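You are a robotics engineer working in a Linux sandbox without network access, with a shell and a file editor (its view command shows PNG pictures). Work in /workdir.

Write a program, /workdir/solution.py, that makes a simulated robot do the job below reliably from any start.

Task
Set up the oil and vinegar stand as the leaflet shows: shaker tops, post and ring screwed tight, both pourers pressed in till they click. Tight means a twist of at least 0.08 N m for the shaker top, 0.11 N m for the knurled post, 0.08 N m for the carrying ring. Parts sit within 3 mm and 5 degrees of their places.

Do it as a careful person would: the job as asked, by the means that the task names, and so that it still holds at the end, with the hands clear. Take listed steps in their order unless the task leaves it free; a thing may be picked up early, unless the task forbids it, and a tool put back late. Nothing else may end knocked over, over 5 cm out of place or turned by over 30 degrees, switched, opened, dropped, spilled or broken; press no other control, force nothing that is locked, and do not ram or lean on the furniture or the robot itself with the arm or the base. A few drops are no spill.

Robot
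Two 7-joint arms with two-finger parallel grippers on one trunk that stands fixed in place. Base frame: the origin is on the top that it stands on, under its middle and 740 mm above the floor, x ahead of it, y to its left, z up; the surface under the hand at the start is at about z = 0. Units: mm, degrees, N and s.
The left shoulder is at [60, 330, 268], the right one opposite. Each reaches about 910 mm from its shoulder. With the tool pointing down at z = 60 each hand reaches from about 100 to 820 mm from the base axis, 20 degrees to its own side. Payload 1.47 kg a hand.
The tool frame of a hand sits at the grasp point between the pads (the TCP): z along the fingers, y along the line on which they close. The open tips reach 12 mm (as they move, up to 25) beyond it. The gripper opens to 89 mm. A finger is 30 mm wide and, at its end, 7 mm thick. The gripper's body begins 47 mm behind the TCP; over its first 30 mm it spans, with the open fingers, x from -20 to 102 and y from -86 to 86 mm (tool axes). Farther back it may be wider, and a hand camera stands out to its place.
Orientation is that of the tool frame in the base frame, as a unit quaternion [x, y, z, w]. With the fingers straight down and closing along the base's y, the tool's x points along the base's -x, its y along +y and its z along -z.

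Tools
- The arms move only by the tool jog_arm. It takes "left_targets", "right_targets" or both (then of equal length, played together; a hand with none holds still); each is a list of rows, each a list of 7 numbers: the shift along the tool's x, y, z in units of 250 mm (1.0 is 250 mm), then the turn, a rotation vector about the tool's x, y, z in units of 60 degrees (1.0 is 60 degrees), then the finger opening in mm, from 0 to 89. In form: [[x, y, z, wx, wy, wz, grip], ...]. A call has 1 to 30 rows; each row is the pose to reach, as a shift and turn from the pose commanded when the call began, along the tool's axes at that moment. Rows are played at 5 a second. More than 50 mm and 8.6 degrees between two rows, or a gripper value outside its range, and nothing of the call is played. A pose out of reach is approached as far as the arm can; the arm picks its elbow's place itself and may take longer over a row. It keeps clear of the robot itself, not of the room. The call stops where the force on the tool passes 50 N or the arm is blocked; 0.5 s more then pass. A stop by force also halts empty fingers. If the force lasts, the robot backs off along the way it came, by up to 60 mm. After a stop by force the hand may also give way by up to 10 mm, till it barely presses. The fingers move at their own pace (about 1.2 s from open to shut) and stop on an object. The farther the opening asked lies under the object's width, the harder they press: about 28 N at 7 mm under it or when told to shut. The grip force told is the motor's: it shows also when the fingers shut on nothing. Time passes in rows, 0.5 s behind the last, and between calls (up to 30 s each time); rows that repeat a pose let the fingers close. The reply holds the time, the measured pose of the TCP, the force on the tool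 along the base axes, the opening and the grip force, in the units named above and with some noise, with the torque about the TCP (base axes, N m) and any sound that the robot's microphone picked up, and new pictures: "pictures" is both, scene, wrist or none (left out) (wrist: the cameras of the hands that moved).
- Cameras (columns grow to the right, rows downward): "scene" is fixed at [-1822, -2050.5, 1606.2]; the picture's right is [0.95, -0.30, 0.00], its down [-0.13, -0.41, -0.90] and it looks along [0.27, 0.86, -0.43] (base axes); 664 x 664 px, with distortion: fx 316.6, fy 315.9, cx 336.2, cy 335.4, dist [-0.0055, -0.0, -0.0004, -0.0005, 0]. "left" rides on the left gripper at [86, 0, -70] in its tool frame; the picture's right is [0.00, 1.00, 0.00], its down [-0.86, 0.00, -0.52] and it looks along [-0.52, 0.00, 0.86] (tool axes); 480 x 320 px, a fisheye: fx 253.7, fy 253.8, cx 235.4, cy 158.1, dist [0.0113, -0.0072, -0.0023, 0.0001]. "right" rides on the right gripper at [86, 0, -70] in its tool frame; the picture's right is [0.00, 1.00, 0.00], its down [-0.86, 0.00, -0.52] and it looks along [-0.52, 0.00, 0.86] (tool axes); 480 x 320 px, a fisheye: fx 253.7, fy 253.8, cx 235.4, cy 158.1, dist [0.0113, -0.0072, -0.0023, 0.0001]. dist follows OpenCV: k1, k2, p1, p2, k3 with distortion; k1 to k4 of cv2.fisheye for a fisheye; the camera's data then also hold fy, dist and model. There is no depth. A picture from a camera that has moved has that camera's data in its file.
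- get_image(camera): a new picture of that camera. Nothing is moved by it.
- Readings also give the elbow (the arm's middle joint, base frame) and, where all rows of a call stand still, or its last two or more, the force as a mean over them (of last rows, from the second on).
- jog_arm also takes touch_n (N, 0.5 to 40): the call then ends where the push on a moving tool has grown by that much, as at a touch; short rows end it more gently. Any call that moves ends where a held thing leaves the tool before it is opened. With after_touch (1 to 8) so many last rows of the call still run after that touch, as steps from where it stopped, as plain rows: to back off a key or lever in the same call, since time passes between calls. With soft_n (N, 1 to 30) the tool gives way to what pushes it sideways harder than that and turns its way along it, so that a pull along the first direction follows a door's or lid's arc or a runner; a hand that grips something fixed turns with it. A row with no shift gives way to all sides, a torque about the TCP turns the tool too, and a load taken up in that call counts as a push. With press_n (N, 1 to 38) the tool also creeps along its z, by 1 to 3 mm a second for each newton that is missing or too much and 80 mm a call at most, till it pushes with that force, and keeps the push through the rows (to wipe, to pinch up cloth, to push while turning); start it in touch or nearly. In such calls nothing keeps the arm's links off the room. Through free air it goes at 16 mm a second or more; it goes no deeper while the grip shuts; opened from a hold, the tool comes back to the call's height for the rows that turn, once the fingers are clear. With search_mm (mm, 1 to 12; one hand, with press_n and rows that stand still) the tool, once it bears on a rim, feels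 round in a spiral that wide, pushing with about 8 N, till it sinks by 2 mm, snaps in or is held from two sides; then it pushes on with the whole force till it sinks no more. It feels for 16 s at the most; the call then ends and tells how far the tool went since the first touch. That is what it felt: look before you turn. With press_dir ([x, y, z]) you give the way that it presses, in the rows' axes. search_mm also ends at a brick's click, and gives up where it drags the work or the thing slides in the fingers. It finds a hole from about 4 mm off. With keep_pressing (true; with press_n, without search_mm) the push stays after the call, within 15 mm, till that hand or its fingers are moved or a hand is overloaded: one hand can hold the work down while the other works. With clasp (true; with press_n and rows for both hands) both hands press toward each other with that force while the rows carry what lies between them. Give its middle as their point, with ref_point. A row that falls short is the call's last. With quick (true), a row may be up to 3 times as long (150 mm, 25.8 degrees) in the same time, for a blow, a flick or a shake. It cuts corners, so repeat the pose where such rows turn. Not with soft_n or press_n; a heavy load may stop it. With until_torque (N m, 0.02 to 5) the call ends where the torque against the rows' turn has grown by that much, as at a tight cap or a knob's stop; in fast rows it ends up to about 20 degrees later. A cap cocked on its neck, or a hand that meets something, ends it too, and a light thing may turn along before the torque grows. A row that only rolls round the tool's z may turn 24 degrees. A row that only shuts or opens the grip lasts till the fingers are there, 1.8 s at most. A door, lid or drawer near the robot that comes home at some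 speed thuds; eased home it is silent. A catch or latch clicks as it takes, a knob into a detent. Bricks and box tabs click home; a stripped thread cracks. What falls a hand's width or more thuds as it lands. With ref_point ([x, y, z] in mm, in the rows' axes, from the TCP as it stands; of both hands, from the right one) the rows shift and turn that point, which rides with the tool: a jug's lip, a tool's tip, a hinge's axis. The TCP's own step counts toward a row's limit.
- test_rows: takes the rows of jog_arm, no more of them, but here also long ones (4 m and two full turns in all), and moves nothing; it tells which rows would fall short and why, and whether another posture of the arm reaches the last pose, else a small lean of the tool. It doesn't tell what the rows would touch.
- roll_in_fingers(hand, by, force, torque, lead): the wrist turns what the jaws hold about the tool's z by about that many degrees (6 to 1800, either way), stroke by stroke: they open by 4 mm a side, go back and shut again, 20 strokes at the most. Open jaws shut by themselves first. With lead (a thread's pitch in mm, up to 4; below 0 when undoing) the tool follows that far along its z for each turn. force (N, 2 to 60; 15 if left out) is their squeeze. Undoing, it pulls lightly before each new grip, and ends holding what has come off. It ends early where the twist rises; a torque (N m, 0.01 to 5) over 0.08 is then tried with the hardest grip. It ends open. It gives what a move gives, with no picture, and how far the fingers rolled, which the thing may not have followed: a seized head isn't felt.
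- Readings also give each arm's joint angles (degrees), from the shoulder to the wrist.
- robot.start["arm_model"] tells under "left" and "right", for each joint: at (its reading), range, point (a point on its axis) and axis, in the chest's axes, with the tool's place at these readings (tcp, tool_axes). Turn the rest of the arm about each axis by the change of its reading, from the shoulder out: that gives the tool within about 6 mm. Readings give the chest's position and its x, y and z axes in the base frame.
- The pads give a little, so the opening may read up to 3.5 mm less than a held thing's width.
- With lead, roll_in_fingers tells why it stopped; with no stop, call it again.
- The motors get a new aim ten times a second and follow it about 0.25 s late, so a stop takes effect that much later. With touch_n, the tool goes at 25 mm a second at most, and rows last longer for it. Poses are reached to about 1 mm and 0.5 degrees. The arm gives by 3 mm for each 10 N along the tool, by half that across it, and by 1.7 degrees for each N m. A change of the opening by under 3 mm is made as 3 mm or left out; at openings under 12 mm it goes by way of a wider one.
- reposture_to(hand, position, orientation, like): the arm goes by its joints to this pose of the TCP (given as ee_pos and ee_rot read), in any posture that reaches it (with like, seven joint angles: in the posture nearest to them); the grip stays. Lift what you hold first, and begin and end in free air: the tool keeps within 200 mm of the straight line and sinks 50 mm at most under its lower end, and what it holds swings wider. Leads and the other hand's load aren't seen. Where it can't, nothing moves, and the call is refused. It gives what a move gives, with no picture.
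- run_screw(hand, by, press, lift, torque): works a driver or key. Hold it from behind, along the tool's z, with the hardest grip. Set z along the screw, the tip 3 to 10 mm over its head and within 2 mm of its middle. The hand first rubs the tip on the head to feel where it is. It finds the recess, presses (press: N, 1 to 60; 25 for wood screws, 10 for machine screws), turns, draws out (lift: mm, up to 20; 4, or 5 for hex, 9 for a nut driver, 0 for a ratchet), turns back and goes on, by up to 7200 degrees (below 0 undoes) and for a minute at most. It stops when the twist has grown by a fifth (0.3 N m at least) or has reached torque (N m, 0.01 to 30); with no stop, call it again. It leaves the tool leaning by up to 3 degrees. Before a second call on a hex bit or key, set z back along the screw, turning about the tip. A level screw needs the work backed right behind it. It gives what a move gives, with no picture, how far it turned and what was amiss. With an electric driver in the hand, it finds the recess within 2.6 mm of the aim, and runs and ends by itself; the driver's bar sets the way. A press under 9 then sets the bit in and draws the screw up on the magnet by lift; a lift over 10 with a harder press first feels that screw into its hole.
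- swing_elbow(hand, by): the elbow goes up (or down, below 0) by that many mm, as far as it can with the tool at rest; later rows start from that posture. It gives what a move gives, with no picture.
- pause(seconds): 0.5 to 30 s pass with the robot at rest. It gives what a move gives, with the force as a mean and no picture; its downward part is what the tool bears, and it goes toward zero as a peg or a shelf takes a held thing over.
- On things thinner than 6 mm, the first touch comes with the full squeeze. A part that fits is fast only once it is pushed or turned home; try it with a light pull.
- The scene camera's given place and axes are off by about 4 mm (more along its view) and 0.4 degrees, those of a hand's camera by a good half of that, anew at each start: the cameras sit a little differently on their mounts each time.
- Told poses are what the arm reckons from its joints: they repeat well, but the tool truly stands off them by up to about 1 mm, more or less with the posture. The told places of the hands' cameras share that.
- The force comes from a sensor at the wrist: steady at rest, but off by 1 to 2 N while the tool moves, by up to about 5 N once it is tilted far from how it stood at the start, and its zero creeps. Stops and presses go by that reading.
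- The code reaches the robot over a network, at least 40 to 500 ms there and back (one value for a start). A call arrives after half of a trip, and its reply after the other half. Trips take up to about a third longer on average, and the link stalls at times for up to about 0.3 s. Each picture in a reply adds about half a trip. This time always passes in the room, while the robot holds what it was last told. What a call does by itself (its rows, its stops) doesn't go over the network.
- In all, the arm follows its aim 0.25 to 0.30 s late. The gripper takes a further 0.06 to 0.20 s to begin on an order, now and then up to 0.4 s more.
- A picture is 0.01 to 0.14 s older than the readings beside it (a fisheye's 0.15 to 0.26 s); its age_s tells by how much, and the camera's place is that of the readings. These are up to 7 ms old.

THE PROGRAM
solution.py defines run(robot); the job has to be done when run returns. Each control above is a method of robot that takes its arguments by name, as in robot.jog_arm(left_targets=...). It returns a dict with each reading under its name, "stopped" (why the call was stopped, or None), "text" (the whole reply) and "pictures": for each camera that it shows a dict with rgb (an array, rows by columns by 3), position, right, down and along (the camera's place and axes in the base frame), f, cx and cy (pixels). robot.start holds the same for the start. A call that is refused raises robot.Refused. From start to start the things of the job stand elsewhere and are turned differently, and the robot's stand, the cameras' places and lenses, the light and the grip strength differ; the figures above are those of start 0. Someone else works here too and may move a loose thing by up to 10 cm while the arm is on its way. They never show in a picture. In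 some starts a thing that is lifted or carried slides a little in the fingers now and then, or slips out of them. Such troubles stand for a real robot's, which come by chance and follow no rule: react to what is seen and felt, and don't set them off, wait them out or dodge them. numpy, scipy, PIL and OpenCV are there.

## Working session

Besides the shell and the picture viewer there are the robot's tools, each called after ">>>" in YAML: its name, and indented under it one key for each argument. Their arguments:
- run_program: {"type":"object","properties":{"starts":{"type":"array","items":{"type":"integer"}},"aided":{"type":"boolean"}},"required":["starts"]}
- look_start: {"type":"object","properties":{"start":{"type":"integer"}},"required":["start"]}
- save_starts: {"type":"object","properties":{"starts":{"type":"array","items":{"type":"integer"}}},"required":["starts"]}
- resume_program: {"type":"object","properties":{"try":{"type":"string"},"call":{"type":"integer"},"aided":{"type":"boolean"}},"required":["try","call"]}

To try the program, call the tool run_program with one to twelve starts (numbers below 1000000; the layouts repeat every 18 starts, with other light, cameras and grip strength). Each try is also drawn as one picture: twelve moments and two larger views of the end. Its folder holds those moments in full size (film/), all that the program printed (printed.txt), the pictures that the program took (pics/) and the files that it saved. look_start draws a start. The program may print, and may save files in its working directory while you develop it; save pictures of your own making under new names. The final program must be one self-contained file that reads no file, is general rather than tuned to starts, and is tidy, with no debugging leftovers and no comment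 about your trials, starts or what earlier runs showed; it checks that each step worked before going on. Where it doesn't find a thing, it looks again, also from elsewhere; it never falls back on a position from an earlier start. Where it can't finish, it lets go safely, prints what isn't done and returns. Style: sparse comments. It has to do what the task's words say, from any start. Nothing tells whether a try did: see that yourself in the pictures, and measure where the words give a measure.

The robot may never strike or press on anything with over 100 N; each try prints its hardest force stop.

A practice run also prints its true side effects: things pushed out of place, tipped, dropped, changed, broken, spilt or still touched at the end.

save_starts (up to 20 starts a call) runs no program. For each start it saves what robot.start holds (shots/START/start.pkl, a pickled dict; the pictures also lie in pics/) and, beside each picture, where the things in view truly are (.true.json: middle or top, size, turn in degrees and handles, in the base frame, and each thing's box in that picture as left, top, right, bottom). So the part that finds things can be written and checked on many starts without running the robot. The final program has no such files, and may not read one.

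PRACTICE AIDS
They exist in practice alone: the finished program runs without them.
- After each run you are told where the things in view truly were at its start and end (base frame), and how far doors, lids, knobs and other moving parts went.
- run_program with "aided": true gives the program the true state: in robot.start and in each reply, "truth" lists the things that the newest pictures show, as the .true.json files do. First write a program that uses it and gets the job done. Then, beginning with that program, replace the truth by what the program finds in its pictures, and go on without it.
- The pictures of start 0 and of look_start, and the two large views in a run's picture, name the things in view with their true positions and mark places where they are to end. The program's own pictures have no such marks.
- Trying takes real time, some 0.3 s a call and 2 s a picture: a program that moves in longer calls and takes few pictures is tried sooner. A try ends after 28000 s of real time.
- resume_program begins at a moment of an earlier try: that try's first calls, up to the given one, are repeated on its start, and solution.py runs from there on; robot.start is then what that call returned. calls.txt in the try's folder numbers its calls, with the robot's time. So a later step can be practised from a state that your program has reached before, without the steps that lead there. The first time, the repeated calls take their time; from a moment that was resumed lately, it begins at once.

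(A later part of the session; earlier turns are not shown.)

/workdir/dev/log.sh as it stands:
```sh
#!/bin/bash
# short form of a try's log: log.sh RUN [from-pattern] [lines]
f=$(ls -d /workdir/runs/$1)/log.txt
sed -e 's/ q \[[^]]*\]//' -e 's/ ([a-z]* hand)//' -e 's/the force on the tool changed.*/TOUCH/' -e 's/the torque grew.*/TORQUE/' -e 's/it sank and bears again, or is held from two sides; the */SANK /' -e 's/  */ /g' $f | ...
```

View /workdir/runs/039_start17/film.png

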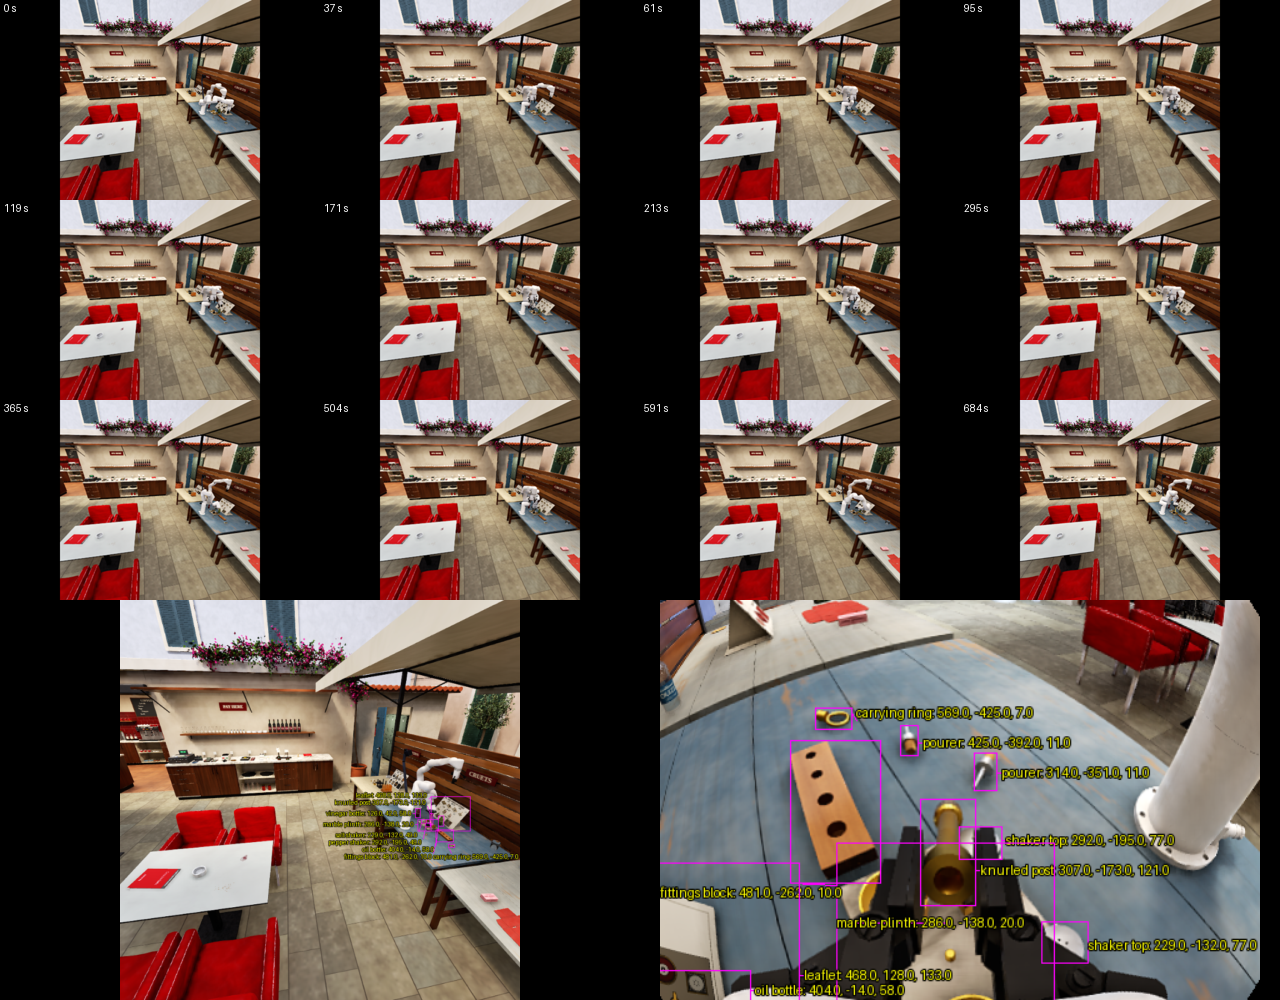

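```bash
cd /workdir && cat src/g_find.py src/d_view.py; dev/log.sh 039_start17 "VIEW 34" 90
```

```text
# ---------------------------------------------------------------- finding things

# Lightness, yellowness and redness of each material, counted from the table's, and how much they vary.
TONES = np.float32([[1 / 3, 1 / 3, 1 / 3], [.5, .5, -1], [.65, -1.35, .7]])
MATERIALS = [([40, 27, 0], [45, 9, 5]), ([-145, 11, 3], [38, 11, 6]), ([-90, 67, -44], [42, 28, 20]),
             ([-115, 46, 41], [42, 20, 20]), ([-20, 108, -36], [55, 30, 14]), ([-10, 83, -3], [45, 20, 8])]
COMPASS = round_about(12, 2 * np.pi)[:, :2]


def density(tones, mean, spread):
    spread = np.float32(spread)
    return np.prod((1 + ((tones - np.float32(mean)) / spread) ** 2 / 6) ** -3.5 / spread, -1)


class Evidence:
    """For each pixel of a view and each material: 0.5 if it shows there, -0.5 if not, 0 if known things leave it open."""

    def __init__(self, view, things):
        self.view, self.rays, self.doubtful, self.searched = view, np.float32(view.rays()), [], set()
        self.maps = np.zeros(self.rays.shape[:2] + (TABLE + 1,), np.float32)
        ground = view.eye - self.rays * view.eye[2] / np.minimum(self.rays[..., 2:], -.01)
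        blocked = view.covered(view.blockers, 3) | ~view.inside(view.pixels(), 1)
        table = (length(ground - [330, 0, 0]) < 420) & (ground[..., 0] > 30) & ~blocked & ~view.covered(things)
        if table.sum() < 1500:
            return
        tones = view.image @ TONES.T
        light, yellow, _ = np.median(tones[table], 0)
        tones -= np.median(tones[table & (tones[..., 1] <= yellow) & (tones[..., 0] > light - 60)], 0)
        weight = np.exp(-length(tones / np.float32([50, 9, 7])) ** 2)
        sums = cv2.GaussianBlur(np.dstack([tones * weight[..., None], weight]), (0, 0), 12)
        local = tones - np.minimum(sums[..., :3] / (sums[..., 3:] + .02), np.float32([70, 9, 9]))
        bare, shaded, scuffed = (density(local, [0, 0, 0], [10, 4, 3]), density(local, [-35, 0, 0], [25, 5, 4]),
                                 density(local, [5, 25, 0], [10, 18, 4]))
        odds = np.dstack([density(tones, *material) for material in MATERIALS] + [4 * bare + shaded + .15 * scuffed])
        self.maps[~blocked] = (odds / (odds.sum(-1, keepdims=True) + 1e-8) - .5)[~blocked]
        self.doubtful = [thing for thing in things if self.bare_share(thing) > .35]
        for thing in things:
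            self.explain(thing)

    def bare_share(self, thing):
        """How much of the thing lies where the picture shows the table."""
        points, matt = thing.posed_skin(thing.pose)
        return np.mean(self.lookup(self.view.project(points[matt & (thing.skin_kinds != TABLE)]), TABLE) > .2)

    def explain(self, thing):
        """A known thing may hide anything. Other materials than its own count only before the plinth and the block."""
        for kind in np.unique(thing.hull[:, 8]).astype(int):
            unexplained = np.arange(TABLE + 1) != kind
            unexplained[[RED, WOOD, TABLE]] &= kind != WOOD, kind != BRASS, False
            pixels = self.view.covered([thing], 2, kind)
            self.maps[pixels] = self.maps[pixels].clip(0) * unexplained * (not isinstance(thing, (Leaflet, Part)))

    def lookup(self, uv, kinds):
        u, v = np.moveaxis(np.rint(uv).astype(int), -1, 0)
        return self.maps[v.clip(0, self.maps.shape[0] - 1), u.clip(0, self.maps.shape[1] - 1), kinds]

    def likeness(self, thing, poses):
        """From 0 to 1: whether the thing's materials show where the poses put them, with table round about."""
        points, matt = thing.posed_skin(poses)
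        shown = self.lookup(self.view.project(points), thing.skin_kinds)
        groups = thing.skin_kinds[:, None] == np.unique(thing.skin_kinds)
        shares = (matt * (shown + .5) * (shown != 0)) @ groups / (matt * np.where(shown == 0, .3, 1) @ groups)
        uv = self.view.project(apply(poses, thing.shell[:, np.r_[0:16:2, 32:48:2]].reshape(-1, 3)))
        margin = 3 + 400 / length(poses[:, None, None, :3, 3] - self.view.eye)
        around = np.take_along_axis(uv, (uv @ COMPASS.T).argmax(1)[..., None], 1) + margin * COMPASS
        return shares.prod(1) ** (1 / shares.shape[1]) * np.sqrt(.5 + self.lookup(around, TABLE).mean(1))

    def guesses(self, thing, rests, n):
        """Poses at rest that put some point of the thing on a pixel of its material."""
        beside = cv2.GaussianBlur(self.maps[..., TABLE] + .5, (0, 0), 5) ** 2 * (self.rays[..., 2] < -.3)
        points = RNG.integers(len(thing.skin), size=n)
        pixels = np.zeros(n, int)
        for kind in np.unique(thing.skin_kinds):
            weight = np.cumsum(self.maps[..., kind].clip(0) * beside, dtype=float)
            these = thing.skin_kinds[points] == kind
            pixels[these] = np.searchsorted(weight, RNG.random(these.sum()) * weight[-1])
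        poses = rot_z(RNG.uniform(0, 360, n)) @ rests[RNG.integers(len(rests), size=n)]
        rays, offsets = self.rays.reshape(-1, 3)[pixels], apply(poses, thing.skin[points, None])[:, 0]
        poses[:, :3, 3] += self.view.eye + rays * (offsets[:, 2:] - self.view.eye[2]) / rays[:, 2:] - offsets
        return poses[thing.skin_kinds[points] != TABLE]


def shaken(thing, pose, n=20):
    """Poses round this one, half of them turned end for end."""
    middle = apply(pose, (thing.low + thing.high)[None] / 2)[0]
    moves = frame(middle + RNG.normal(0, 6, (n, 3)), RNG.normal(0, 12, (n, 3))) @ rot_z(180 * np.arange(n)) @ frame(-middle)
    return moves @ pose @ rot_z(RNG.normal(0, 20, n))


def candidates(thing, source, evidence, rest, possible, ground=None):
    """Distinct poses of the thing that suit the source picture, each moved to where it suits all the evidence best.
    With a ground they may lean and lie on what stands there."""
    middle, size, rests = (thing.low + thing.high) / 2, length(thing.high - thing.low), rest[None]
    if ground:
        rests = frame(turn=RNG.normal(0, 15, (300, 3))) @ rest
        rests = at(z=RNG.uniform(0, 22, 300) - apply(rests, thing.skin)[..., 2].min(1)) @ rests
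    poses = source.guesses(thing, rests, 16000)
    poses = ground.settle(thing, poses) if ground else poses
    poses = poses[possible(apply(poses, thing.skin[::4]))][:3000]
    scores = source.likeness(thing, poses)
    if not (scores > .1).any():
        return []
    for share, keep, tries in ((1, 40, 25), (.6, 20, 40), (.3, 8, 60), (.15, 4, 80), (.08, 4, 80)):
        poses = poses[np.argsort(-scores)[:300]]
        places = apply(poses, middle[None])
        crowded = np.tril(cdist(places[:, 0], places[:, 0]) < size / 3, -1).sum(1)
        order = np.argsort(crowded // (keep // 5 + 1), kind='stable')[:keep]
        poses, places, keep = poses[order], places[order], len(order)
        shifts, turns = RNG.normal(size=(2, keep, tries, 3)) * share
        shifts *= (size / 12 + 3) * (1 - UP)
        turns *= 1500 / (size + 20) * (1 if ground else UP)
        turns[..., 2] += 90 * RNG.integers(4, size=(keep, tries)) * (RNG.random((keep, tries)) < .2)
        shifts[:, 0] = turns[:, 0] = 0
        trials = frame(places + shifts, turns * UP) @ frame(turn=turns * (1 - UP)) @ frame(-places) @ poses[:, None]
        trials = ground.settle(thing, trials) if ground else trials
        totals = sum(each.likeness(thing, trials.reshape(-1, 4, 4)) for each in evidence).reshape(keep, tries)
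        totals *= possible(apply(trials, thing.skin[::4]))
        poses, scores = trials[np.arange(keep), totals.argmax(1)], totals.max(1)
    return poses[np.argsort(-scores)]


# ---------------------------------------------------------------- pictures

SWELL = .3


def told_pose(picture):
    pose = at(*picture['position'])
    pose[:3, :3] = Rotation.from_matrix(np.transpose([picture[k] for k in ('right', 'down', 'along')])).as_matrix()
    return pose


class View:
    """One fisheye picture, with the camera's pose and the things that stood in its way."""

    def __init__(self, picture, pose, blockers=()):
        self.pose, self.blockers = pose, blockers
        self.focal, self.centre = np.array([picture['f'], picture['fy']]), np.array([picture['cx'], picture['cy']])
        self.lens = np.r_[picture['dist'][::-1], 1]
        self.image = 130 * np.log(cv2.GaussianBlur(np.asarray(picture['rgb'], np.float32), (0, 0), .6) + 30)

    @property
    def eye(self):
        return self.pose[:3, 3]

    def project(self, points):
        p = (points - self.eye) @ self.pose[:3, :3]
        r = np.hypot(p[..., 0], p[..., 1]) + 1e-9
        angle = np.arctan2(r, p[..., 2])
        bent = angle * np.polyval(self.lens, np.minimum(angle, 1.2) ** 2)
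        return p[..., :2] * (bent / r)[..., None] * self.focal + self.centre

    def pixels(self):
        return np.dstack(np.indices(self.image.shape[:2])[::-1])

    def rays(self):
        p = (self.pixels() - self.centre) / self.focal
        angle = bent = length(p)[..., None] + 1e-9
        for _ in range(3):
            angle = bent / np.polyval(self.lens, angle ** 2)
        return np.dstack([p * np.sin(angle) / bent, np.cos(angle)]) @ self.pose[:3, :3].T

    def inside(self, uv, border=3):
        size = np.array(self.image.shape[1::-1]) - 1
        return ((uv > border) & (uv < size - border)).all(-1) & (length((uv - self.centre) / self.focal) < 1.04)

    def sample(self, image, uv):
        uv = uv.astype(np.float32)
        return cv2.remap(image, uv[..., 0], uv[..., 1], cv2.INTER_LINEAR, borderMode=cv2.BORDER_REPLICATE)

    def silhouette(self, shells):
        mask = np.zeros(self.image.shape[:2], np.uint8)
        for points in shells:
            points = points[angle_between(points - self.eye, self.pose[:3, 2]) < 85]
            if len(points) > 2:
                cv2.fillConvexPoly(mask, cv2.convexHull(np.rint(self.project(points)).astype(np.int32)), 1)
        return mask

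    def covered(self, things, grow=2, kind=None):
        """The pixels that the things, or their solids of one kind, cover."""
        mask = np.zeros(self.image.shape[:2], np.uint8)
        for thing in things:
            shells = apply(thing.pose, thing.shell if kind is None else thing.shell[thing.hull[:, 8] == kind])
            mask |= self.silhouette(np.maximum(shells, [-np.inf, -np.inf, 0]))
        return cv2.dilate(mask, np.ones((2 * grow + 1,) * 2, np.uint8)) > 0

    def visible_edges(self, thing, others):
        spacing = max(1.5, length(thing.middle - self.eye) / 80)
        edges = thing.edges(apply(inv(thing.pose), self.eye[None])[0], spacing)
        world = apply(thing.pose, edges[:, :3])
        keep = self.inside(self.project(world))
        for blocker in [thing, *self.blockers, *others]:
            keep[keep] = ~blocker.hides(world[keep], self.eye)
        edges = edges[keep]
        uv, normals = self.outline(thing.pose, edges)
        for kind in np.unique(edges[:, 9]):
            body = self.silhouette(apply(thing.pose, thing.shell[:len(thing.solids)][thing.solids[:, 8] == kind]))
            edges[(edges[:, 9] == kind) & (self.sample(body, (uv + 2 * normals)[None])[0] > 0), 9] = INNER
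        return edges

    def outline(self, pose, edges):
        """Where the edge points fall, and their outward normals."""
        points, tangents, outward = np.hsplit(edges[:, :9], 3)
        uv, ahead, out = self.project(apply(pose, np.stack([points, points + .2 * tangents, points + .2 * outward])))
        normals = unit(ahead - uv) @ [[0, 1], [-1, 0]]
        return uv, normals * np.sign(np.sum(normals * (out - uv), 1, keepdims=True))

    def across_edges(self, pose, edges, reach):
        """The edge points' places and normals, and the contrast at half-pixel steps along these."""
        (uv, normals), tints = self.outline(pose, edges), TINTS[edges[:, 9].astype(int)]
        offsets = np.arange(-reach - .5, reach + .75, .5)
        colours = self.sample(self.image, uv[:, None] + offsets[:, None] * normals[:, None])
        if reach < 5:  # on the log scale a blurred edge would shift toward its dark side
            colours = np.exp(colours / 130)
            colours *= 130 / colours.mean(1, keepdims=True)
        drop = colours[:, :-2] - colours[:, 2:]
        plain = np.where(tints.any(1), .3, 1)[:, None] * length(drop)
        return uv, normals, np.maximum(np.sum(drop * tints[:, None], -1), plain)


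def nearest_edge(contrast):
    """Offset in pixels and contrast of the best peak near the middle of each row."""
    n, size = contrast.shape
    offsets = (np.arange(size) - size // 2) / 2
    peak = np.zeros((n, size))
    middle = contrast[:, 1:-1]
    peak[:, 1:-1] = middle * ((middle >= contrast[:, :-2]) & (middle > contrast[:, 2:]))
    best = np.clip(np.argmax(np.sqrt(peak) * np.exp(-offsets ** 2 / 4), 1), 1, size - 2)
    a, b, c = (contrast[np.arange(n), best + k] for k in (-1, 0, 1))
    return offsets[best] + np.clip((c - a) / (4 * (2 * b - a - c) + 1e-6), -.3, .3), peak[np.arange(n), best]


def fit(thing, views, sigma, pivot=None, others=()):
    """Moves the thing, by shifts and turns of about sigma in the pivot's axes, till its edges meet the pictures'.
    Returns the share of its visible edges that found one, or NaN if it is out of sight."""
    pivot = at(*thing.middle) if pivot is None else pivot
    start, sigma, move = inv(pivot) @ thing.pose, np.array(sigma, float), np.zeros(6)

    def posed(moves):
        return pivot @ frame(moves[..., :3] * sigma[:3], moves[..., 3:] * sigma[3:]) @ start

    def measure(reach):
        slopes, contrasts = [], []
        for view, edges in seen:
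            uv, normals, contrast = view.across_edges(thing.pose, edges, reach)
            shifted = view.project(apply(posed(move + .01 * np.eye(6)), edges[:, :3]))
            slopes.append(np.sum((shifted - uv) * normals, -1).T / .01)
            contrasts.append(contrast)
        return np.vstack(slopes), np.vstack(contrasts)

    for spread in (1.1, .3):
        seen = [(view, edges) for view in views if len(edges := view.visible_edges(thing, others))]
        if sum(len(edges) for _, edges in seen) < 12:
            return np.nan
        slopes, contrast = measure(40)
        some = RNG.permutation(len(slopes))[:350]
        slopes, contrast = slopes[some] * spread, contrast[some] / (contrast[some] + 20)
        scale, best = np.sqrt(np.mean(np.sum(slopes ** 2, 1))), np.zeros((1, 6))
        for share in (1, .35, .12):
            blur = np.clip(.5 * share * scale, 1, 5)
            score = cv2.GaussianBlur(contrast, (0, 1), blur) - .7 * cv2.GaussianBlur(contrast, (0, 1), 3 * blur + 4)
            trials = np.vstack([best, best[RNG.integers(len(best), size=1200)] + share * RNG.normal(size=(1200, 6))])
            columns = np.clip(np.rint(2 * trials @ slopes.T + 80).astype(int), 0, 160)
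            merit = score[np.arange(len(slopes)), columns].mean(1) - .001 * np.sum((move + spread * trials) ** 2, 1)
            best = trials[np.argsort(-merit)[:10]]
        move = move + spread * best[0]
        thing.pose = posed(move)
    for _ in range(4):
        slopes, contrast = measure(3)
        offset, strength = nearest_edge(contrast)
        weight = strength / (strength + 15) / (1 + (offset / .6) ** 2) ** 2
        weighted = slopes.T * weight
        # A shift of all edges outward or inward may be blur, so it tells little of the distance.
        weighted -= np.outer(weighted.sum(1), weight) / (weight.sum() + SWELL ** -2)
        move = move + np.linalg.solve(weighted @ slopes + np.eye(6), weighted @ offset - move)
        thing.pose = posed(move)
    inner = np.vstack([edges for _, edges in seen])[:, 9] == INNER
    return np.average((np.abs(offset) < 1) & (strength > 7), weights=np.where(inner, .3, 1))


VIEW 34 search left cpu 33
refound knurled post 4 0.77 [ 328.1 -189. 27.2] 86.0 truth [328.0, -189.0, 28.0] 21.0 87 err [ 0.1 0. -0.8]
lose knurled post in plan_grasp [ 328.1 -189. 27.2] truth [328.0, -189.0, 28.0] 21.0 87 err [ 0.1 0. -0.8]
no way to take hold of the knurled post
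 320 l rep [ 370.3 -227.8 282.3] w 88.9 F [-0.6 0.5 0.1] Tz -0.02 
VIEW 35 search left cpu 37
 323 l rep [ 298.5 -288.7 317.5] w 88.9 F [-0.2 0.4 -0.2] Tz -0.01 
VIEW 36 search left cpu 37
 326 l rep [ 320.3 -267.7 257.4] w 88.9 F [-0.4 0. -0.4] Tz 0.01 
VIEW 37 search left cpu 39
 330 l rep [ 231.8 -175.2 288.7] w 88.9 F [-0.2 -0.2 0.2] Tz 0.00 
VIEW 38 search left cpu 40
refound knurled post 4 0.66 [ 335. -197.5 25.1] 93.0 truth [328.0, -189.0, 28.0] 21.0 87 err [ 7. -8.5 -2.9]
BAD FIND knurled post 0.66 [ 335. -197.5 25.1] truth [328.0, -189.0, 28.0] 21.0 87 err [ 7. -8.5 -2.9]
 338 r jog1 [ 241.8 -645.2 486.6] w 45.5 F [0. 0.2 0.1] Tz 0.00 
 340 l rep [410.7 22.7 393.3] w 88.9 F [-0.6 -0.1 0. ] Tz 0.00 
 342 l rep [417.9 265.9 487. ] w 88.9 F [-0.5 0.3 -0.2] Tz -0.01 
 344 r rep [ 427.2 -493.1 278.3] w 45.5 F [-0.3 0.2 0.1] Tz 0.00 
 346 r rep [ 385. -271.7 86.1] w 45.5 F [-0.5 0.3 0.4] Tz -0.01 
VIEW 39 pick right cpu 44
 fit plinth 0.83 moved [-0.3 1.5 0. ] [ 0. 0. -0.3] truth [286.0, -138.0, 20.0] -45.0 0 err [-0.2 1.3 22.1]
 fit block 0.97 moved [-0.6 -0.7 0. ] [0. 0. 0.] truth [481.0, -262.0, 10.0] -45.0 0 err [-0.5 -0.5 0. ]
 fit knurled post 0.78 moved [-1.3 1.9 0. ] [ 0. 0. -0.4] truth [328.0, -189.0, 28.0] 21.0 87 err [ 5.3 -6.9 -2.9]
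 349 r jog1 [ 378.2 -263.9 74.1] w 45.5 F [-0.4 0.2 0.4] Tz 0.00 
 351 r jog9 {'touch_n': 7} [ 365.7 -242.6 36.6] w 45.5 F [-0.4 0.1 0.5] Tz 0.01 
 352 r jog1 [ 365.7 -242.8 36.6] w 19.5 F [-0.1 0.3 0.4] Tz -0.05 
 354 r jog7 [ 365.2 -242.7 60.7] w 19.5 F [-0.5 0.2 -1.5] Tz -0.02 
 356 r rep [ 328.6 -163.5 301.7] w 19.5 F [-0.3 0.1 -1.7] Tz -0.01 
 360 r rep [ 297.6 -142. 181.8] w 19.5 F [-0.8 0.1 -1.2] Tz -0.07 
VIEW 40 bring_over right cpu 44
 fit knurled post 0.72 moved [-0.3 0. 0.2] [ 0.6 0.4 -0.1] truth [294.0, -131.0, 117.0] -89.0 180 err [0.1 1.7 8.9]
 fit plinth 0.8 moved [-0.2 -0.9 0. ] [0. 0. 0.1] truth [286.0, -138.0, 20.0] -45.0 0 err [-0.4 0.4 22.5]
 362 r jog2 [ 297.3 -142. 169.2] w 19.5 F [-0.8 0.2 -1.3] Tz -0.07 
 363 r jog2 {'touch_n': 7} [ 297.3 -141.4 167.3] w 19.5 F [-0.9 0.1 0.7] Tz -0.05 row 2: TOUCH
 dab knurled post h 17.1 fit 17.3
 364 r jog2 [ 297.2 -141.1 178. ] w 19.5 F [-0.8 0.2 -1.4] Tz -0.08 
 365 r jog1 [ 297.3 -143.1 169.1] w 19.5 F [-0.7 0.2 -1.2] Tz -0.07 
 366 r jog2 {'touch_n': 7} [ 297.9 -142.7 167.5] w 19.5 F [-1.1 0.2 0.9] Tz -0.07 row 2: TOUCH
 dab knurled post h 17.2 fit 17.4
 367 r jog2 [ 297.6 -142.5 177.5] w 19.5 F [-0.8 0.1 -1.3] Tz -0.08 
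 368 r jog1 [ 295.8 -140.1 169.3] w 19.5 F [-0.7 0.1 -1. ] Tz -0.06 
 369 r jog2 {'touch_n': 7} [ 296.2 -139.9 167.3] w 19.5 F [-1. 0.1 0.8] Tz -0.05 row 2: TOUCH
 dab knurled post h 17.1 fit 17.3
 370 r jog2 [ 296.2 -139.9 177.3] w 19.5 F [-0.8 0.1 -1.3] Tz -0.08 
 371 r jog1 [ 298.1 -140.9 169.4] w 19.5 F [-0.8 0.2 -1.2] Tz -0.07 
 372 r jog2 {'touch_n': 7} [ 298.5 -140.7 167.3] w 19.5 F [-1.3 0.1 0.8] Tz -0.07 row 2: TOUCH
 dab knurled post h 17.2 fit 17.4
 373 r jog2 [ 298.3 -140.6 177.4] w 19.5 F [-0.9 0.2 -1.5] Tz -0.09 
 374 r jog1 [ 295.4 -141.8 168.9] w 19.5 F [-0.8 0.2 -1.3] Tz -0.07 
 375 r jog2 {'touch_n': 7} [ 295.8 -141.8 167.2] w 19.5 F [-1.3 0. 0.8] Tz -0.08 row 2: TOUCH
 dab knurled post h 17.0 fit 17.2
 376 r jog2 [ 296.1 -142.3 178. ] w 19.5 F [-1. 0.2 -1.5] Tz -0.10 
 377 r jog1 [ 299. -141.8 169.4] w 19.5 F [-0.9 0.3 -1.1] Tz -0.08 
 378 r jog2 {'touch_n': 7} [ 299.3 -142.4 167.2] w 19.5 F [-1.5 0.2 0.9] Tz -0.10 row 2: TOUCH
 dab knurled post h 17.0 fit 17.2
 379 r jog2 [ 299.2 -142. 177.8] w 19.5 F [-0.8 0.3 -1.3] Tz -0.07 
 380 r jog1 [ 296.2 -142.8 169.8] w 19.5 F [-0.8 0.3 -1.2] Tz -0.07 
 381 r jog2 {'touch_n': 7} [ 296.1 -142.7 162.3] w 19.5 F [-0.8 0. -1.3] Tz -0.08 
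 383 r jog14 {'touch_n': 5} [ 295.9 -142.6 157.6] w 19.5 F [-0.9 0.1 0.7] Tz -0.08 row 5: TOUCH
 dab knurled post h 7.3 fit 7.5
dabs knurled post 7
 385 r jog5 [ 296.6 -143. 157.6] w 19.5 F [-2.5 -0.3 6.8] Tz -0.07 
 386 r jog1 [ 296.6 -143.1 157.5] w 29.1 F [-0.8 0.3 0.7] Tz -0.07 {'heard': 'thud'}
 388 r jog3 [ 308.9 -193.1 185.4] w 29.1 F [-0.8 0.3 0.3] Tz -0.06 
VIEW 41 check_seated right cpu 45
 fit plinth 0.63 moved [-0.1 0. -0. ] [0. 0. 0.1] truth [286.0, -138.0, 20.0] -45.0 0 err [-0.6 0.4 61.7]
 fit plinth 0.66 moved [ 0.3 0.1 -0.3] [0. 0. 0.2] truth [286.0, -138.0, 20.0] -45.0 0 err [-0.1 0.5 61.4]
 fit knurled post 0.18 moved [-0.3 -0.1 -0.1] [ 0.5 -0.9 -0. ] truth [337.0, -197.0, 27.0] -143.0 86 err [-44.4 67.2 66.7]
lose knurled post in check_seated [ 294. -129.1 93.7] truth [337.0, -197.0, 27.0] -143.0 86 err [-43. 67.9 66.7]
the knurled post is not where it was
 395 r jog1 [ 308.8 -193. 185.2] w 88.9 F [-0.9 0.2 0.5] Tz -0.09 
 396 r rep [ 223.7 -171. 219.8] w 88.9 F [-0.4 0.5 0. ] Tz 0.04 
 397 r rep [ 201.2 -187.6 273.7] w 88.9 F [0.1 0.1 0.2] Tz 0.01 
 cal 0.65 [ 1.2 -4.1 -0.3]
VIEW 42 search right cpu 46
 400 r rep [184.3 -97.6 278.2] w 88.9 F [0.1 0.2 0.1] Tz 0.00 
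 cal 0.65 [ 1.2 -4.1 -0.3]
VIEW 43 search right cpu 46
 405 r rep [ 310.8 -162.6 269.2] w 88.9 F [-0.1 0.1 0.3] Tz 0.00 
VIEW 44 search right cpu 48
 410 r rep [469.4 -78. 271.4] w 88.9 F [0. 0.2 0.1] Tz 0.00 
VIEW 45 search right cpu 49
refound knurled post 4 0.78 [ 336.1 -196.7 25.9] 86.0 truth [337.0, -197.0, 27.0] -143.0 86 err [-0.9 0.3 -1.1]
lose knurled post in plan_grasp [ 336.1 -196.7 25.9] truth [337.0, -197.0, 27.0] -143.0 86 err [-0.9 0.3 -1.1]
no way to take hold of the knurled post
 419 r rep [ 425.8 -334. 252.6] w 88.9 F [-0.2 0. 0.1] Tz 0.00 
VIEW 46 search right cpu 52
 422 r rep [ 349.2 -347. 257.4] w 88.9 F [-0.3 0.2 0.3] Tz 0.00 
VIEW 47 search right cpu 52
 425 r rep [ 304.6 -357.9 253.7] w 88.9 F [-0.3 0.1 0. ] Tz 0.01 
```

```bash
cd /workdir && cat src/b_shapes.py; cat dev/load.py dev/refind.py dev/grid.py dev/show.py; python dev/grid.py 039_start17:23,24,25,26,39,40,60,61,62
```

```text
# ---------------------------------------------------------------- shapes

WHITE, BLACK, GREEN, RED, BRASS, WOOD, TABLE, FINGER, HOLE, UNSEEN, INNER = range(11)
# How a material stands out at its outline: the change of red, green and blue. The first four take any contrast.
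OUTLINED = (FINGER,)
TINTS = np.zeros((11, 3))
TINTS[[BRASS, WOOD, FINGER, HOLE]] = [.7, .7, -1.4], [1.4, -.7, -.7], [-.6, -.6, -.6], [-.6, -.6, -.6]


def slab(x0, x1, y0, y1, z0, z1, kind=WHITE):
    """A solid is an upright box or cone: middle x, y, z, half sizes, lower and upper radius, material."""
    return [(x0 + x1) / 2, (y0 + y1) / 2, (z0 + z1) / 2, abs(x1 - x0) / 2, abs(y1 - y0) / 2, (z1 - z0) / 2, 0, 0, kind]


def square(half, z0, z1, kind=WHITE, x=0, y=0):
    return slab(x - half, x + half, y - half, y + half, z0, z1, kind)


def drum(r, z0, z1, kind=WHITE, x=0, y=0):
    return [x, y, (z0 + z1) / 2, 0, 0, (z1 - z0) / 2, r, r, kind]


def cones(outline, kind=WHITE):
    return [[0, 0, (z0 + z1) / 2, 0, 0, (z1 - z0) / 2, r0, r1, kind] for (r0, z0), (r1, z1) in zip(outline, outline[1:])]


def distance_to(solids, points):
    d = points[:, None] - solids[:, :3]
    radius = solids[:, 6] + (solids[:, 7] - solids[:, 6]) * np.clip(.5 + .5 * d[..., 2] / solids[:, 5], 0, 1)
    dx, dy, dz = np.moveaxis(np.abs(d) - solids[:, 3:6], -1, 0)
    across = np.hypot(np.maximum(dx, 0), np.maximum(dy, 0)) + np.minimum(np.maximum(dx, dy), 0) - radius
    return (np.hypot(np.maximum(across, 0), np.maximum(dz, 0)) + np.minimum(np.maximum(across, dz), 0)).min(-1)


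def along_line(a, b, spacing):
    n = max(1, int(length(b - a) / spacing))
    return a + (np.arange(n)[:, None] + .5) / n * (b - a)


def round_about(radius, spacing):
    a = np.linspace(0, 2 * np.pi, max(8, int(2 * np.pi * radius / spacing)), endpoint=False)
    return np.c_[np.cos(a), np.sin(a), 0 * a]


def on_solids(solids, turns, heights):
    """Points on the walls of the solids, at so many turns round them and at heights from -1 to 1."""
    ring = np.c_[np.cos(2 * np.pi * turns), np.sin(2 * np.pi * turns), 0 * turns]
    radius = solids[..., 6] + (heights + 1) / 2 * (solids[..., 7] - solids[..., 6])
    box = ring / np.abs(ring).max(1, keepdims=True) + heights[:, None] * UP
    return solids[..., :3] + ring * radius[..., None] + box * solids[..., 3:6]


def solid_edges(solid, eye, spacing):
    """Rows of point, direction, outward direction and material along the edges of a solid that face the eye.
    A solid that hardly tapers has a rim at its wider end, a true cone has none."""
    middle, (a, b, c, r0, r1), kind = solid[:3], solid[3:8], int(solid[8])
    creases, lines = [], []
    if a:
        corners = middle + np.array([[a, b, 0], [-a, b, 0], [-a, -b, 0], [a, -b, 0]])
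        for p, q in zip(corners, np.roll(corners, 1, 0)):
            face = unit(np.cross(UP, q - p))
            creases += [(along_line(p, q, spacing) + c * end, face, end) for end in (UP, -UP)]
            creases.append((along_line(p - c * UP, p + c * UP, spacing), face, unit(p - q)))
    else:
        if abs(r1 - r0) < .2:
            ring = round_about(r0, spacing)
            creases += [(middle + r * ring + c * end, ring, end) for r, end in ((r1, UP), (r0, -UP)) if r == max(r0, r1)]
        e = eye - middle
        cosine = ((r0 + r1) / 2 + e[2] * (r1 - r0) / (2 * c)) / (np.hypot(*e[:2]) + 1e-9)
        for sign in (1, -1) if abs(cosine) < .98 else ():
            heading = np.arctan2(e[1], e[0]) + sign * np.arccos(cosine)
            side = np.array([np.cos(heading), np.sin(heading), 0])
            p, q = middle - c * UP + r0 * side, middle + c * UP + r1 * side
            lines.append((along_line(p, q, spacing), unit(q - p), side))
    for points, one, two in creases:
        points, one, two = np.broadcast_arrays(points, one, two)
        facing = [np.sum((eye - points) * face, 1) > 0 for face in (one, two)]
        keep = facing[0] ^ facing[1] if kind in OUTLINED else facing[0] | facing[1]
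        lines.append((points[keep], np.cross(one, two)[keep], one[keep] if kind == HOLE else (one + two)[keep]))
    return [np.hstack(np.broadcast_arrays(*line, kind))[:, :10] for line in lines]


class Thing:
    """A rigid thing made of solids, and perhaps a hoop (radius, wire radius, height) in its x-z plane.
    It may ride on a host. Its pose is None while it is not found. It counts as found in one of its rests
    when a share of its edges as great as its sharpness shows in the pictures."""
    host = hoop = last_seen = None
    rests, hunches = [at()], []
    sharpness, sheen, handled, front = .6, np.inf, False, FRONT

    def __init__(self, name, solids, pose=None):
        self.name, self.solids, self.local, hoop = name, np.array(solids, float), pose, self.hoop
        self.hull = self.solids
        if hoop:
            outer = hoop[0] + hoop[1]
            self.hull = np.vstack([self.solids, slab(-outer, outer, -hoop[1], hoop[1], hoop[2] - outer, hoop[2] + outer, BRASS)])
        half = self.hull[:, 3:6] + self.hull[:, 6:8].max(1, keepdims=True) * [1, 1, 0]
        self.low, self.high = (self.hull[:, :3] - half).min(0), (self.hull[:, :3] + half).max(0)
        self.shell = on_solids(self.hull[:, None], np.tile(np.arange(16) / 16, 3), np.repeat([-1, 0, 1], 16))
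        self.skin, self.skin_kinds = self.spread_skin(length(half) * np.where(self.hull[:, 8] <= TABLE, 1, 1e-6))

    def spread_skin(self, shares, n=64):
        """Points spread evenly just under the surface, and their materials."""
        i = np.arange(n)
        solids = self.hull[np.searchsorted(np.cumsum(shares) / shares.sum(), (i + .5) / n)]
        solids[:, 3:8] = np.maximum(.96 * solids[:, 3:8] - 1, solids[:, 3:8] / 2)
        points = on_solids(solids, i * .618, np.clip(4 * (i * .414 % 1) - 2, -1, 1))
        if self.hoop:
            on_hoop = solids[:, 3] > 0
            points[on_hoop] = self.hoop[0] * round_about(on_hoop.sum(), 6.28)[:, [0, 2, 1]] + [0, 0, self.hoop[2]]
        return points, solids[:, 8].astype(int)

    def posed_skin(self, poses):
        """The skin's points, and which show their material: a shiny thing mirrors the table but for its top."""
        points = apply(poses, self.skin)
        return points, points[..., 2] > points[..., 2].max(-1, keepdims=True) - self.sheen

    @property
    def pose(self):
        if self.host is None:
            return self.local
        return None if self.host.pose is None else self.host.pose @ self.local

    @pose.setter
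    def pose(self, pose):
        self.local = pose if self.host is None else inv(self.host.pose) @ pose

    def place_on(self, base):
        """The pose on a thing that carries this one, directly or not; None if it does not."""
        if self is base:
            return at()
        below = self.host.place_on(base) if isinstance(self.host, Thing) else None
        return None if below is None else below @ self.local

    def ride_on(self, host):
        pose, self.host = self.pose, host
        self.pose = pose

    @property
    def middle(self):
        return apply(self.pose, (self.low + self.high)[None] / 2)[0]

    def distance(self, points, far=100, solids=None):
        local = apply(inv(self.pose), points.reshape(-1, 3))
        near = ((local > self.low - far) & (local < self.high + far)).all(1)
        d = np.full(len(local), 1e3)
        d[near] = distance_to(self.hull if solids is None else solids, local[near])
        return d.reshape(points.shape[:-1])

    def hides(self, points, eye):
        middle, size = self.middle, length(self.high - self.low) / 2
        way = unit(eye - points)
        nearest = np.sum((middle - points) * way, 1)
        passing = length(points + nearest[:, None] * way - middle) < size
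        steps = np.maximum(nearest[passing, None] - size, 0) + np.linspace(1, 2 * size, int(min(size, 70)))
        steps = np.minimum(steps, length(eye - points[passing])[:, None])
        hidden = np.zeros(len(points), bool)
        samples = points[passing, None] + steps[..., None] * way[passing, None]
        hidden[passing] = (self.distance(samples, 0, self.solids) < -.3).any(1)
        return hidden

    def edges(self, eye, spacing):
        out = [line for solid in self.solids if solid[8] not in (TABLE, UNSEEN) for line in solid_edges(solid, eye, spacing)]
        if self.hoop:
            ring = round_about(self.hoop[0], spacing)[:, [0, 2, 1]]
            core, tangent = ring * self.hoop[0] + [0, 0, self.hoop[2]], np.cross(ring, [0, 1, 0])
            for side in np.multiply.outer([1, -1], unit(np.cross(tangent, eye - core))):
                out.append(np.hstack(np.broadcast_arrays(core + self.hoop[1] * side, tangent, side, BRASS))[:, :10])
        return np.vstack(out)

    def balls(self):
        out = []
        for x, y, z, a, b, c, r0, r1, _ in self.hull:
            r = max(a, b, r0, r1)
            if c > 2:
                out += [[x, y, z + dz, r] for dz in np.linspace(-1, 1, int(c / r) + 1) * max(c - r, 0)]
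        return np.array(out)


class Ground:
    """The table with things on it, as a map of heights."""

    def __init__(self, things):
        self.heights = np.zeros((2000, 2000), np.float32)
        for points in sorted((p for thing in things for p in apply(thing.pose, thing.shell)), key=lambda p: p[:, 2].max()):
            cv2.fillConvexPoly(self.heights, cv2.convexHull(np.int32(points[:, :2] + 1000)), points[:, 2].max())

    def depth(self, points):
        """How far the points lie under the surface."""
        x, y = np.moveaxis(np.int32(points[..., :2] + 1000).clip(0, 1999), -1, 0)
        return self.heights[y, x] - points[..., 2]

    def settle(self, thing, poses):
        return at(z=self.depth(apply(poses, thing.skin)).max(-1) + 1) @ poses


def tip_reach(opening):
    """How far the finger tips lie beyond the TCP."""
    return np.sqrt(55 ** 2 - (opening / 2 - 9) ** 2) - 30


FINGER_ENDS = [slab(-15.35, 14.15, side * 44.9 + .4, side * 52.5 + .4, -6.4, 11.6, FINGER) for side in (1, -1)]


def hand_solids(opening):
    tip, y = tip_reach(opening), opening / 2
    return [slab(-22, 22, -50, 50, -120, -58)] + [solid for side in (1, -1) for solid in (
        slab(-16.5, 16.5, side * (y - .5), side * (y + 12), tip - 50, tip + 1),
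        slab(-20, 20, side * (y + 1), side * (y + 44), tip - 110, tip - 42))]


def hand_balls(opening):
    tip, y = tip_reach(opening), opening / 2
    finger = [[x, y + 3.5, tip - 3.5, 3.5] for x in (-12, 0, 12)]
    finger += [[x, y + 6.5, tip - dz, 7] for x in (-9, 9) for dz in (18, 32, 46)]
    finger += [[0, y + 12, tip - 58, 15], [0, y + 31, tip - 73, 16], [0, 30, -68, 24], [0, 22, -110, 32]]
    body = [[0, 0, -68, 24], [-38, 0, -101, 24], [88, 0, -80, 24], [58, 0, -110, 18], [0, 0, -155, 48],
            [0, 0, -205, 42], [0, 0, -250, 45]]
    return np.vstack([finger, np.multiply(finger, [1, -1, 1, 1]), body])


import glob, pickle, json, time, sys, os
for _f in sorted(glob.glob('/workdir/src/*.py')): exec(compile(open(_f).read(), _f, 'exec'))
np.set_printoptions(precision=2, suppress=True, linewidth=200)
def overlay(view, things, others=(), s=4, crop=None, gamma=.7, pad=14, rot=True):
    im = (255 * (np.clip(np.exp(view.image / 130) - 30, 0, 255) / 255) ** gamma).astype(np.uint8)[..., ::-1]
    im = cv2.resize(im, None, fx=s, fy=s, interpolation=cv2.INTER_CUBIC); allp = []
    for t in things:
        P = view.visible_edges(t, [o for o in others if o is not t])
        if not len(P): continue
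        uv, n, c = view.across_edges(t.pose, P, 3); off, st = nearest_edge(c); allp.append(uv)
        for p, o, k in zip(uv, off, st):
            cv2.circle(im, tuple(np.rint((p + .5) * s - .5).astype(int).tolist()), 1, (0, 255, 0) if abs(o) < 1 and k > 7 else (0, 0, 255), -1)
    if crop and allp:
        uv = np.vstack(allp); c = (uv.min(0) + uv.max(0)) / 2; h = max((uv.max(0) - uv.min(0)) / 2) + pad
        M = np.array([[crop / (2 * h * s), 0, -(c[0] - h) * crop / (2 * h)], [0, crop / (2 * h * s), -(c[1] - h) * crop / (2 * h)]])
        im = cv2.warpAffine(im, M, (crop, crop))
    elif crop: im = cv2.resize(im, (crop, crop))
    return np.ascontiguousarray(im[::-1, ::-1]) if rot else im
def sheet(ims, cols, name='/tmp/m.png', labels=None):
    h = max(i.shape[0] for i in ims); w = max(i.shape[1] for i in ims)
    W = np.zeros((h * ((len(ims) + cols - 1) // cols), w * cols, 3), np.uint8)
    for k, i in enumerate(ims):
        W[k // cols * h:k // cols * h + i.shape[0], k % cols * w:k % cols * w + i.shape[1]] = i
        if labels: cv2.putText(W, labels[k], (k % cols * w + 3, k // cols * h + 14), 0, .45, (0, 255, 255), 1)
    cv2.imwrite(name, W)
def load_view(f):
    d = pickle.load(open(f, 'rb')); p = dict(d['picture']); p['rgb'] = cv2.imdecode(p['rgb'], 1)
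    if int(f.split('runs/')[-1][:3]) <= 32: d['pose'] = d['tcp'] @ at(-.55, .3, -.8) @ inv(d['tcp']) @ d['pose']
    v = View(p, d['pose'], [Thing(n, s, P) for n, s, P in d['blockers']]); v.d = d; v.truth = d['truth']; return v
def make(name):
    col = [c for k, c in (('pepper', BLACK), ('oil', GREEN), ('vinegar', RED), ('', WHITE)) if k in name][0]
    if 'ouzo' in name: return None
    for k, c in (('shaker top', Top), ('shaker', Shaker), ('bottle', Bottle), ('post', Post), ('ring', Ring), ('pourer', Pourer)):
        if k in name: return c(name, None, None, col)
    if 'leaflet' in name: return Leaflet(name, Leaflet.solids)
    for k, c in (('plinth', PLINTH), ('block', Block.solids)):
        if k in name: return Thing(name, c)
def believed(v):
    out = []
    for n, P, h in v.d['things']:
        if P is not None: t = make(n); t.pose = P; out.append(t)
    return out
def views(run, ns=None):
    fs = sorted(glob.glob(f'/workdir/runs/{run}/v???.pkl'))
    return [load_view(f) for f in fs if ns is None or int(f[-7:-4]) in ns]
COL = np.array([[255, 255, 255], [160, 0, 160], [0, 200, 0], [0, 0, 255], [0, 255, 255], [0, 120, 255], [110, 50, 0]])
def paint(e, things=(), s=1):
    im = (2 * e.maps.clip(0) @ COL + 60 * (e.maps == 0).all(-1, keepdims=True)).clip(0, 255).astype(np.uint8); im = cv2.resize(im, None, fx=s, fy=s)
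    for t in things:
        for p, k in zip(e.view.project(apply(t.pose, t.skin)), t.skin_kinds): cv2.circle(im, tuple(np.rint(p * s).clip(-9, 9999).astype(int).tolist()), 1, (255, 255, 0) if k == TABLE else (255, 0, 255), -1)
    return im
# refind.py RUN FIRST LAST KEY : replay a search for one lost part
exec(open('/workdir/dev/restudy.py').read().split("if __name__")[0])
def replay(run, a, b, key, quiet=False):
    job = job_for(int(run.split('start')[-1])); cell, sight = job.cell, job.sight
    vs = views(run, range(a, b + 1)); state = vs[0].d['things']
    for t, (n, P, h) in zip(cell.things, state):
        t.pose = P
    for t, (n, P, h) in zip(cell.things, state):
        if h not in (None, 'left', 'right') and P is not None: t.ride_on(t.base)
    cell.set_table(cell.things[0].pose)
    lost = [t for t in cell.things if t.pose is None]
    for t in lost: t.handled = True
    _v = Sight.verify
    def verify(self, thing, pose, ev, lean):
        r = _v(self, thing, pose, ev, lean); mid = apply(r[1], (thing.low + thing.high)[None] / 2)[0]
        if key in thing.name and not quiet: print('  verify', len(self.evidence), int(lean), round(r[0], 2), mid.round(), r[1][:3, 2])
        return r
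    sight.verify = lambda *a: verify(sight, *a)
    for i, v in enumerate(vs):
        v.evidence = Evidence(v, cell.found()); sight.study(v)
        if all(t.pose is not None for t in lost): break
    for t in lost:
        ts = [(x['centre'], x['yaw'], x['tilt']) for v in vs for x in v.truth if t.name in x['name']]
        if t.pose is None: print(run, a, t.name, 'MISSING', ts[:1])
        else: x = min(ts, key=lambda x: length(x[0] - t.middle), default=(0, 0, 0)); print(run, a, t.name, '@', i + 1, 'err %.0f' % length(x[0] - t.middle), 'tilt %.0f' % angle_between(t.pose[:3, 2], UP), 'heading %.0f' % np.degrees(np.arctan2(-t.pose[1, 2], -t.pose[0, 2])), x)
    return vs, lost, cell
if __name__ == '__main__':
    vs, lost, cell = replay(sys.argv[1], int(sys.argv[2]), int(sys.argv[3]), sys.argv[4])
    sheet([im for v in vs[:3] for im in [overlay(v, [t for t in lost if t.pose is not None], cell.found(), s=1, rot=False)]] + [paint(v.evidence) for v in vs[:3]], 3)
exec(open('/workdir/dev/load.py').read())
ims=[];lab=[]
for a in sys.argv[1:]:
    r,n=a.split(':')
    for v in views(r,[int(k) for k in n.split(',')]):
        ims.append(overlay(v,[],s=1,rot=False)); lab.append(a)
sheet(ims,3,labels=lab)
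exec(open('/workdir/dev/load.py').read())
run, ns = sys.argv[1], [int(a) for a in sys.argv[2].split(',')]
key = sys.argv[3] if len(sys.argv) > 3 else ''
vs = views(run, ns); ims = []
for v in vs:
    th = believed(v); sel = [t for t in th if key and key in t.name]
    ims.append(overlay(v, sel, th, s=3, crop=400, rot=False) if len(sys.argv) > 4 else cv2.resize(overlay(v, sel, th, s=3, rot=False), (720, 480), interpolation=cv2.INTER_AREA))
sheet(ims, 4 if len(sys.argv) > 4 else 2, labels=[f"{n} {v.d['why']}" for n, v in zip(sorted(ns), vs)])
```

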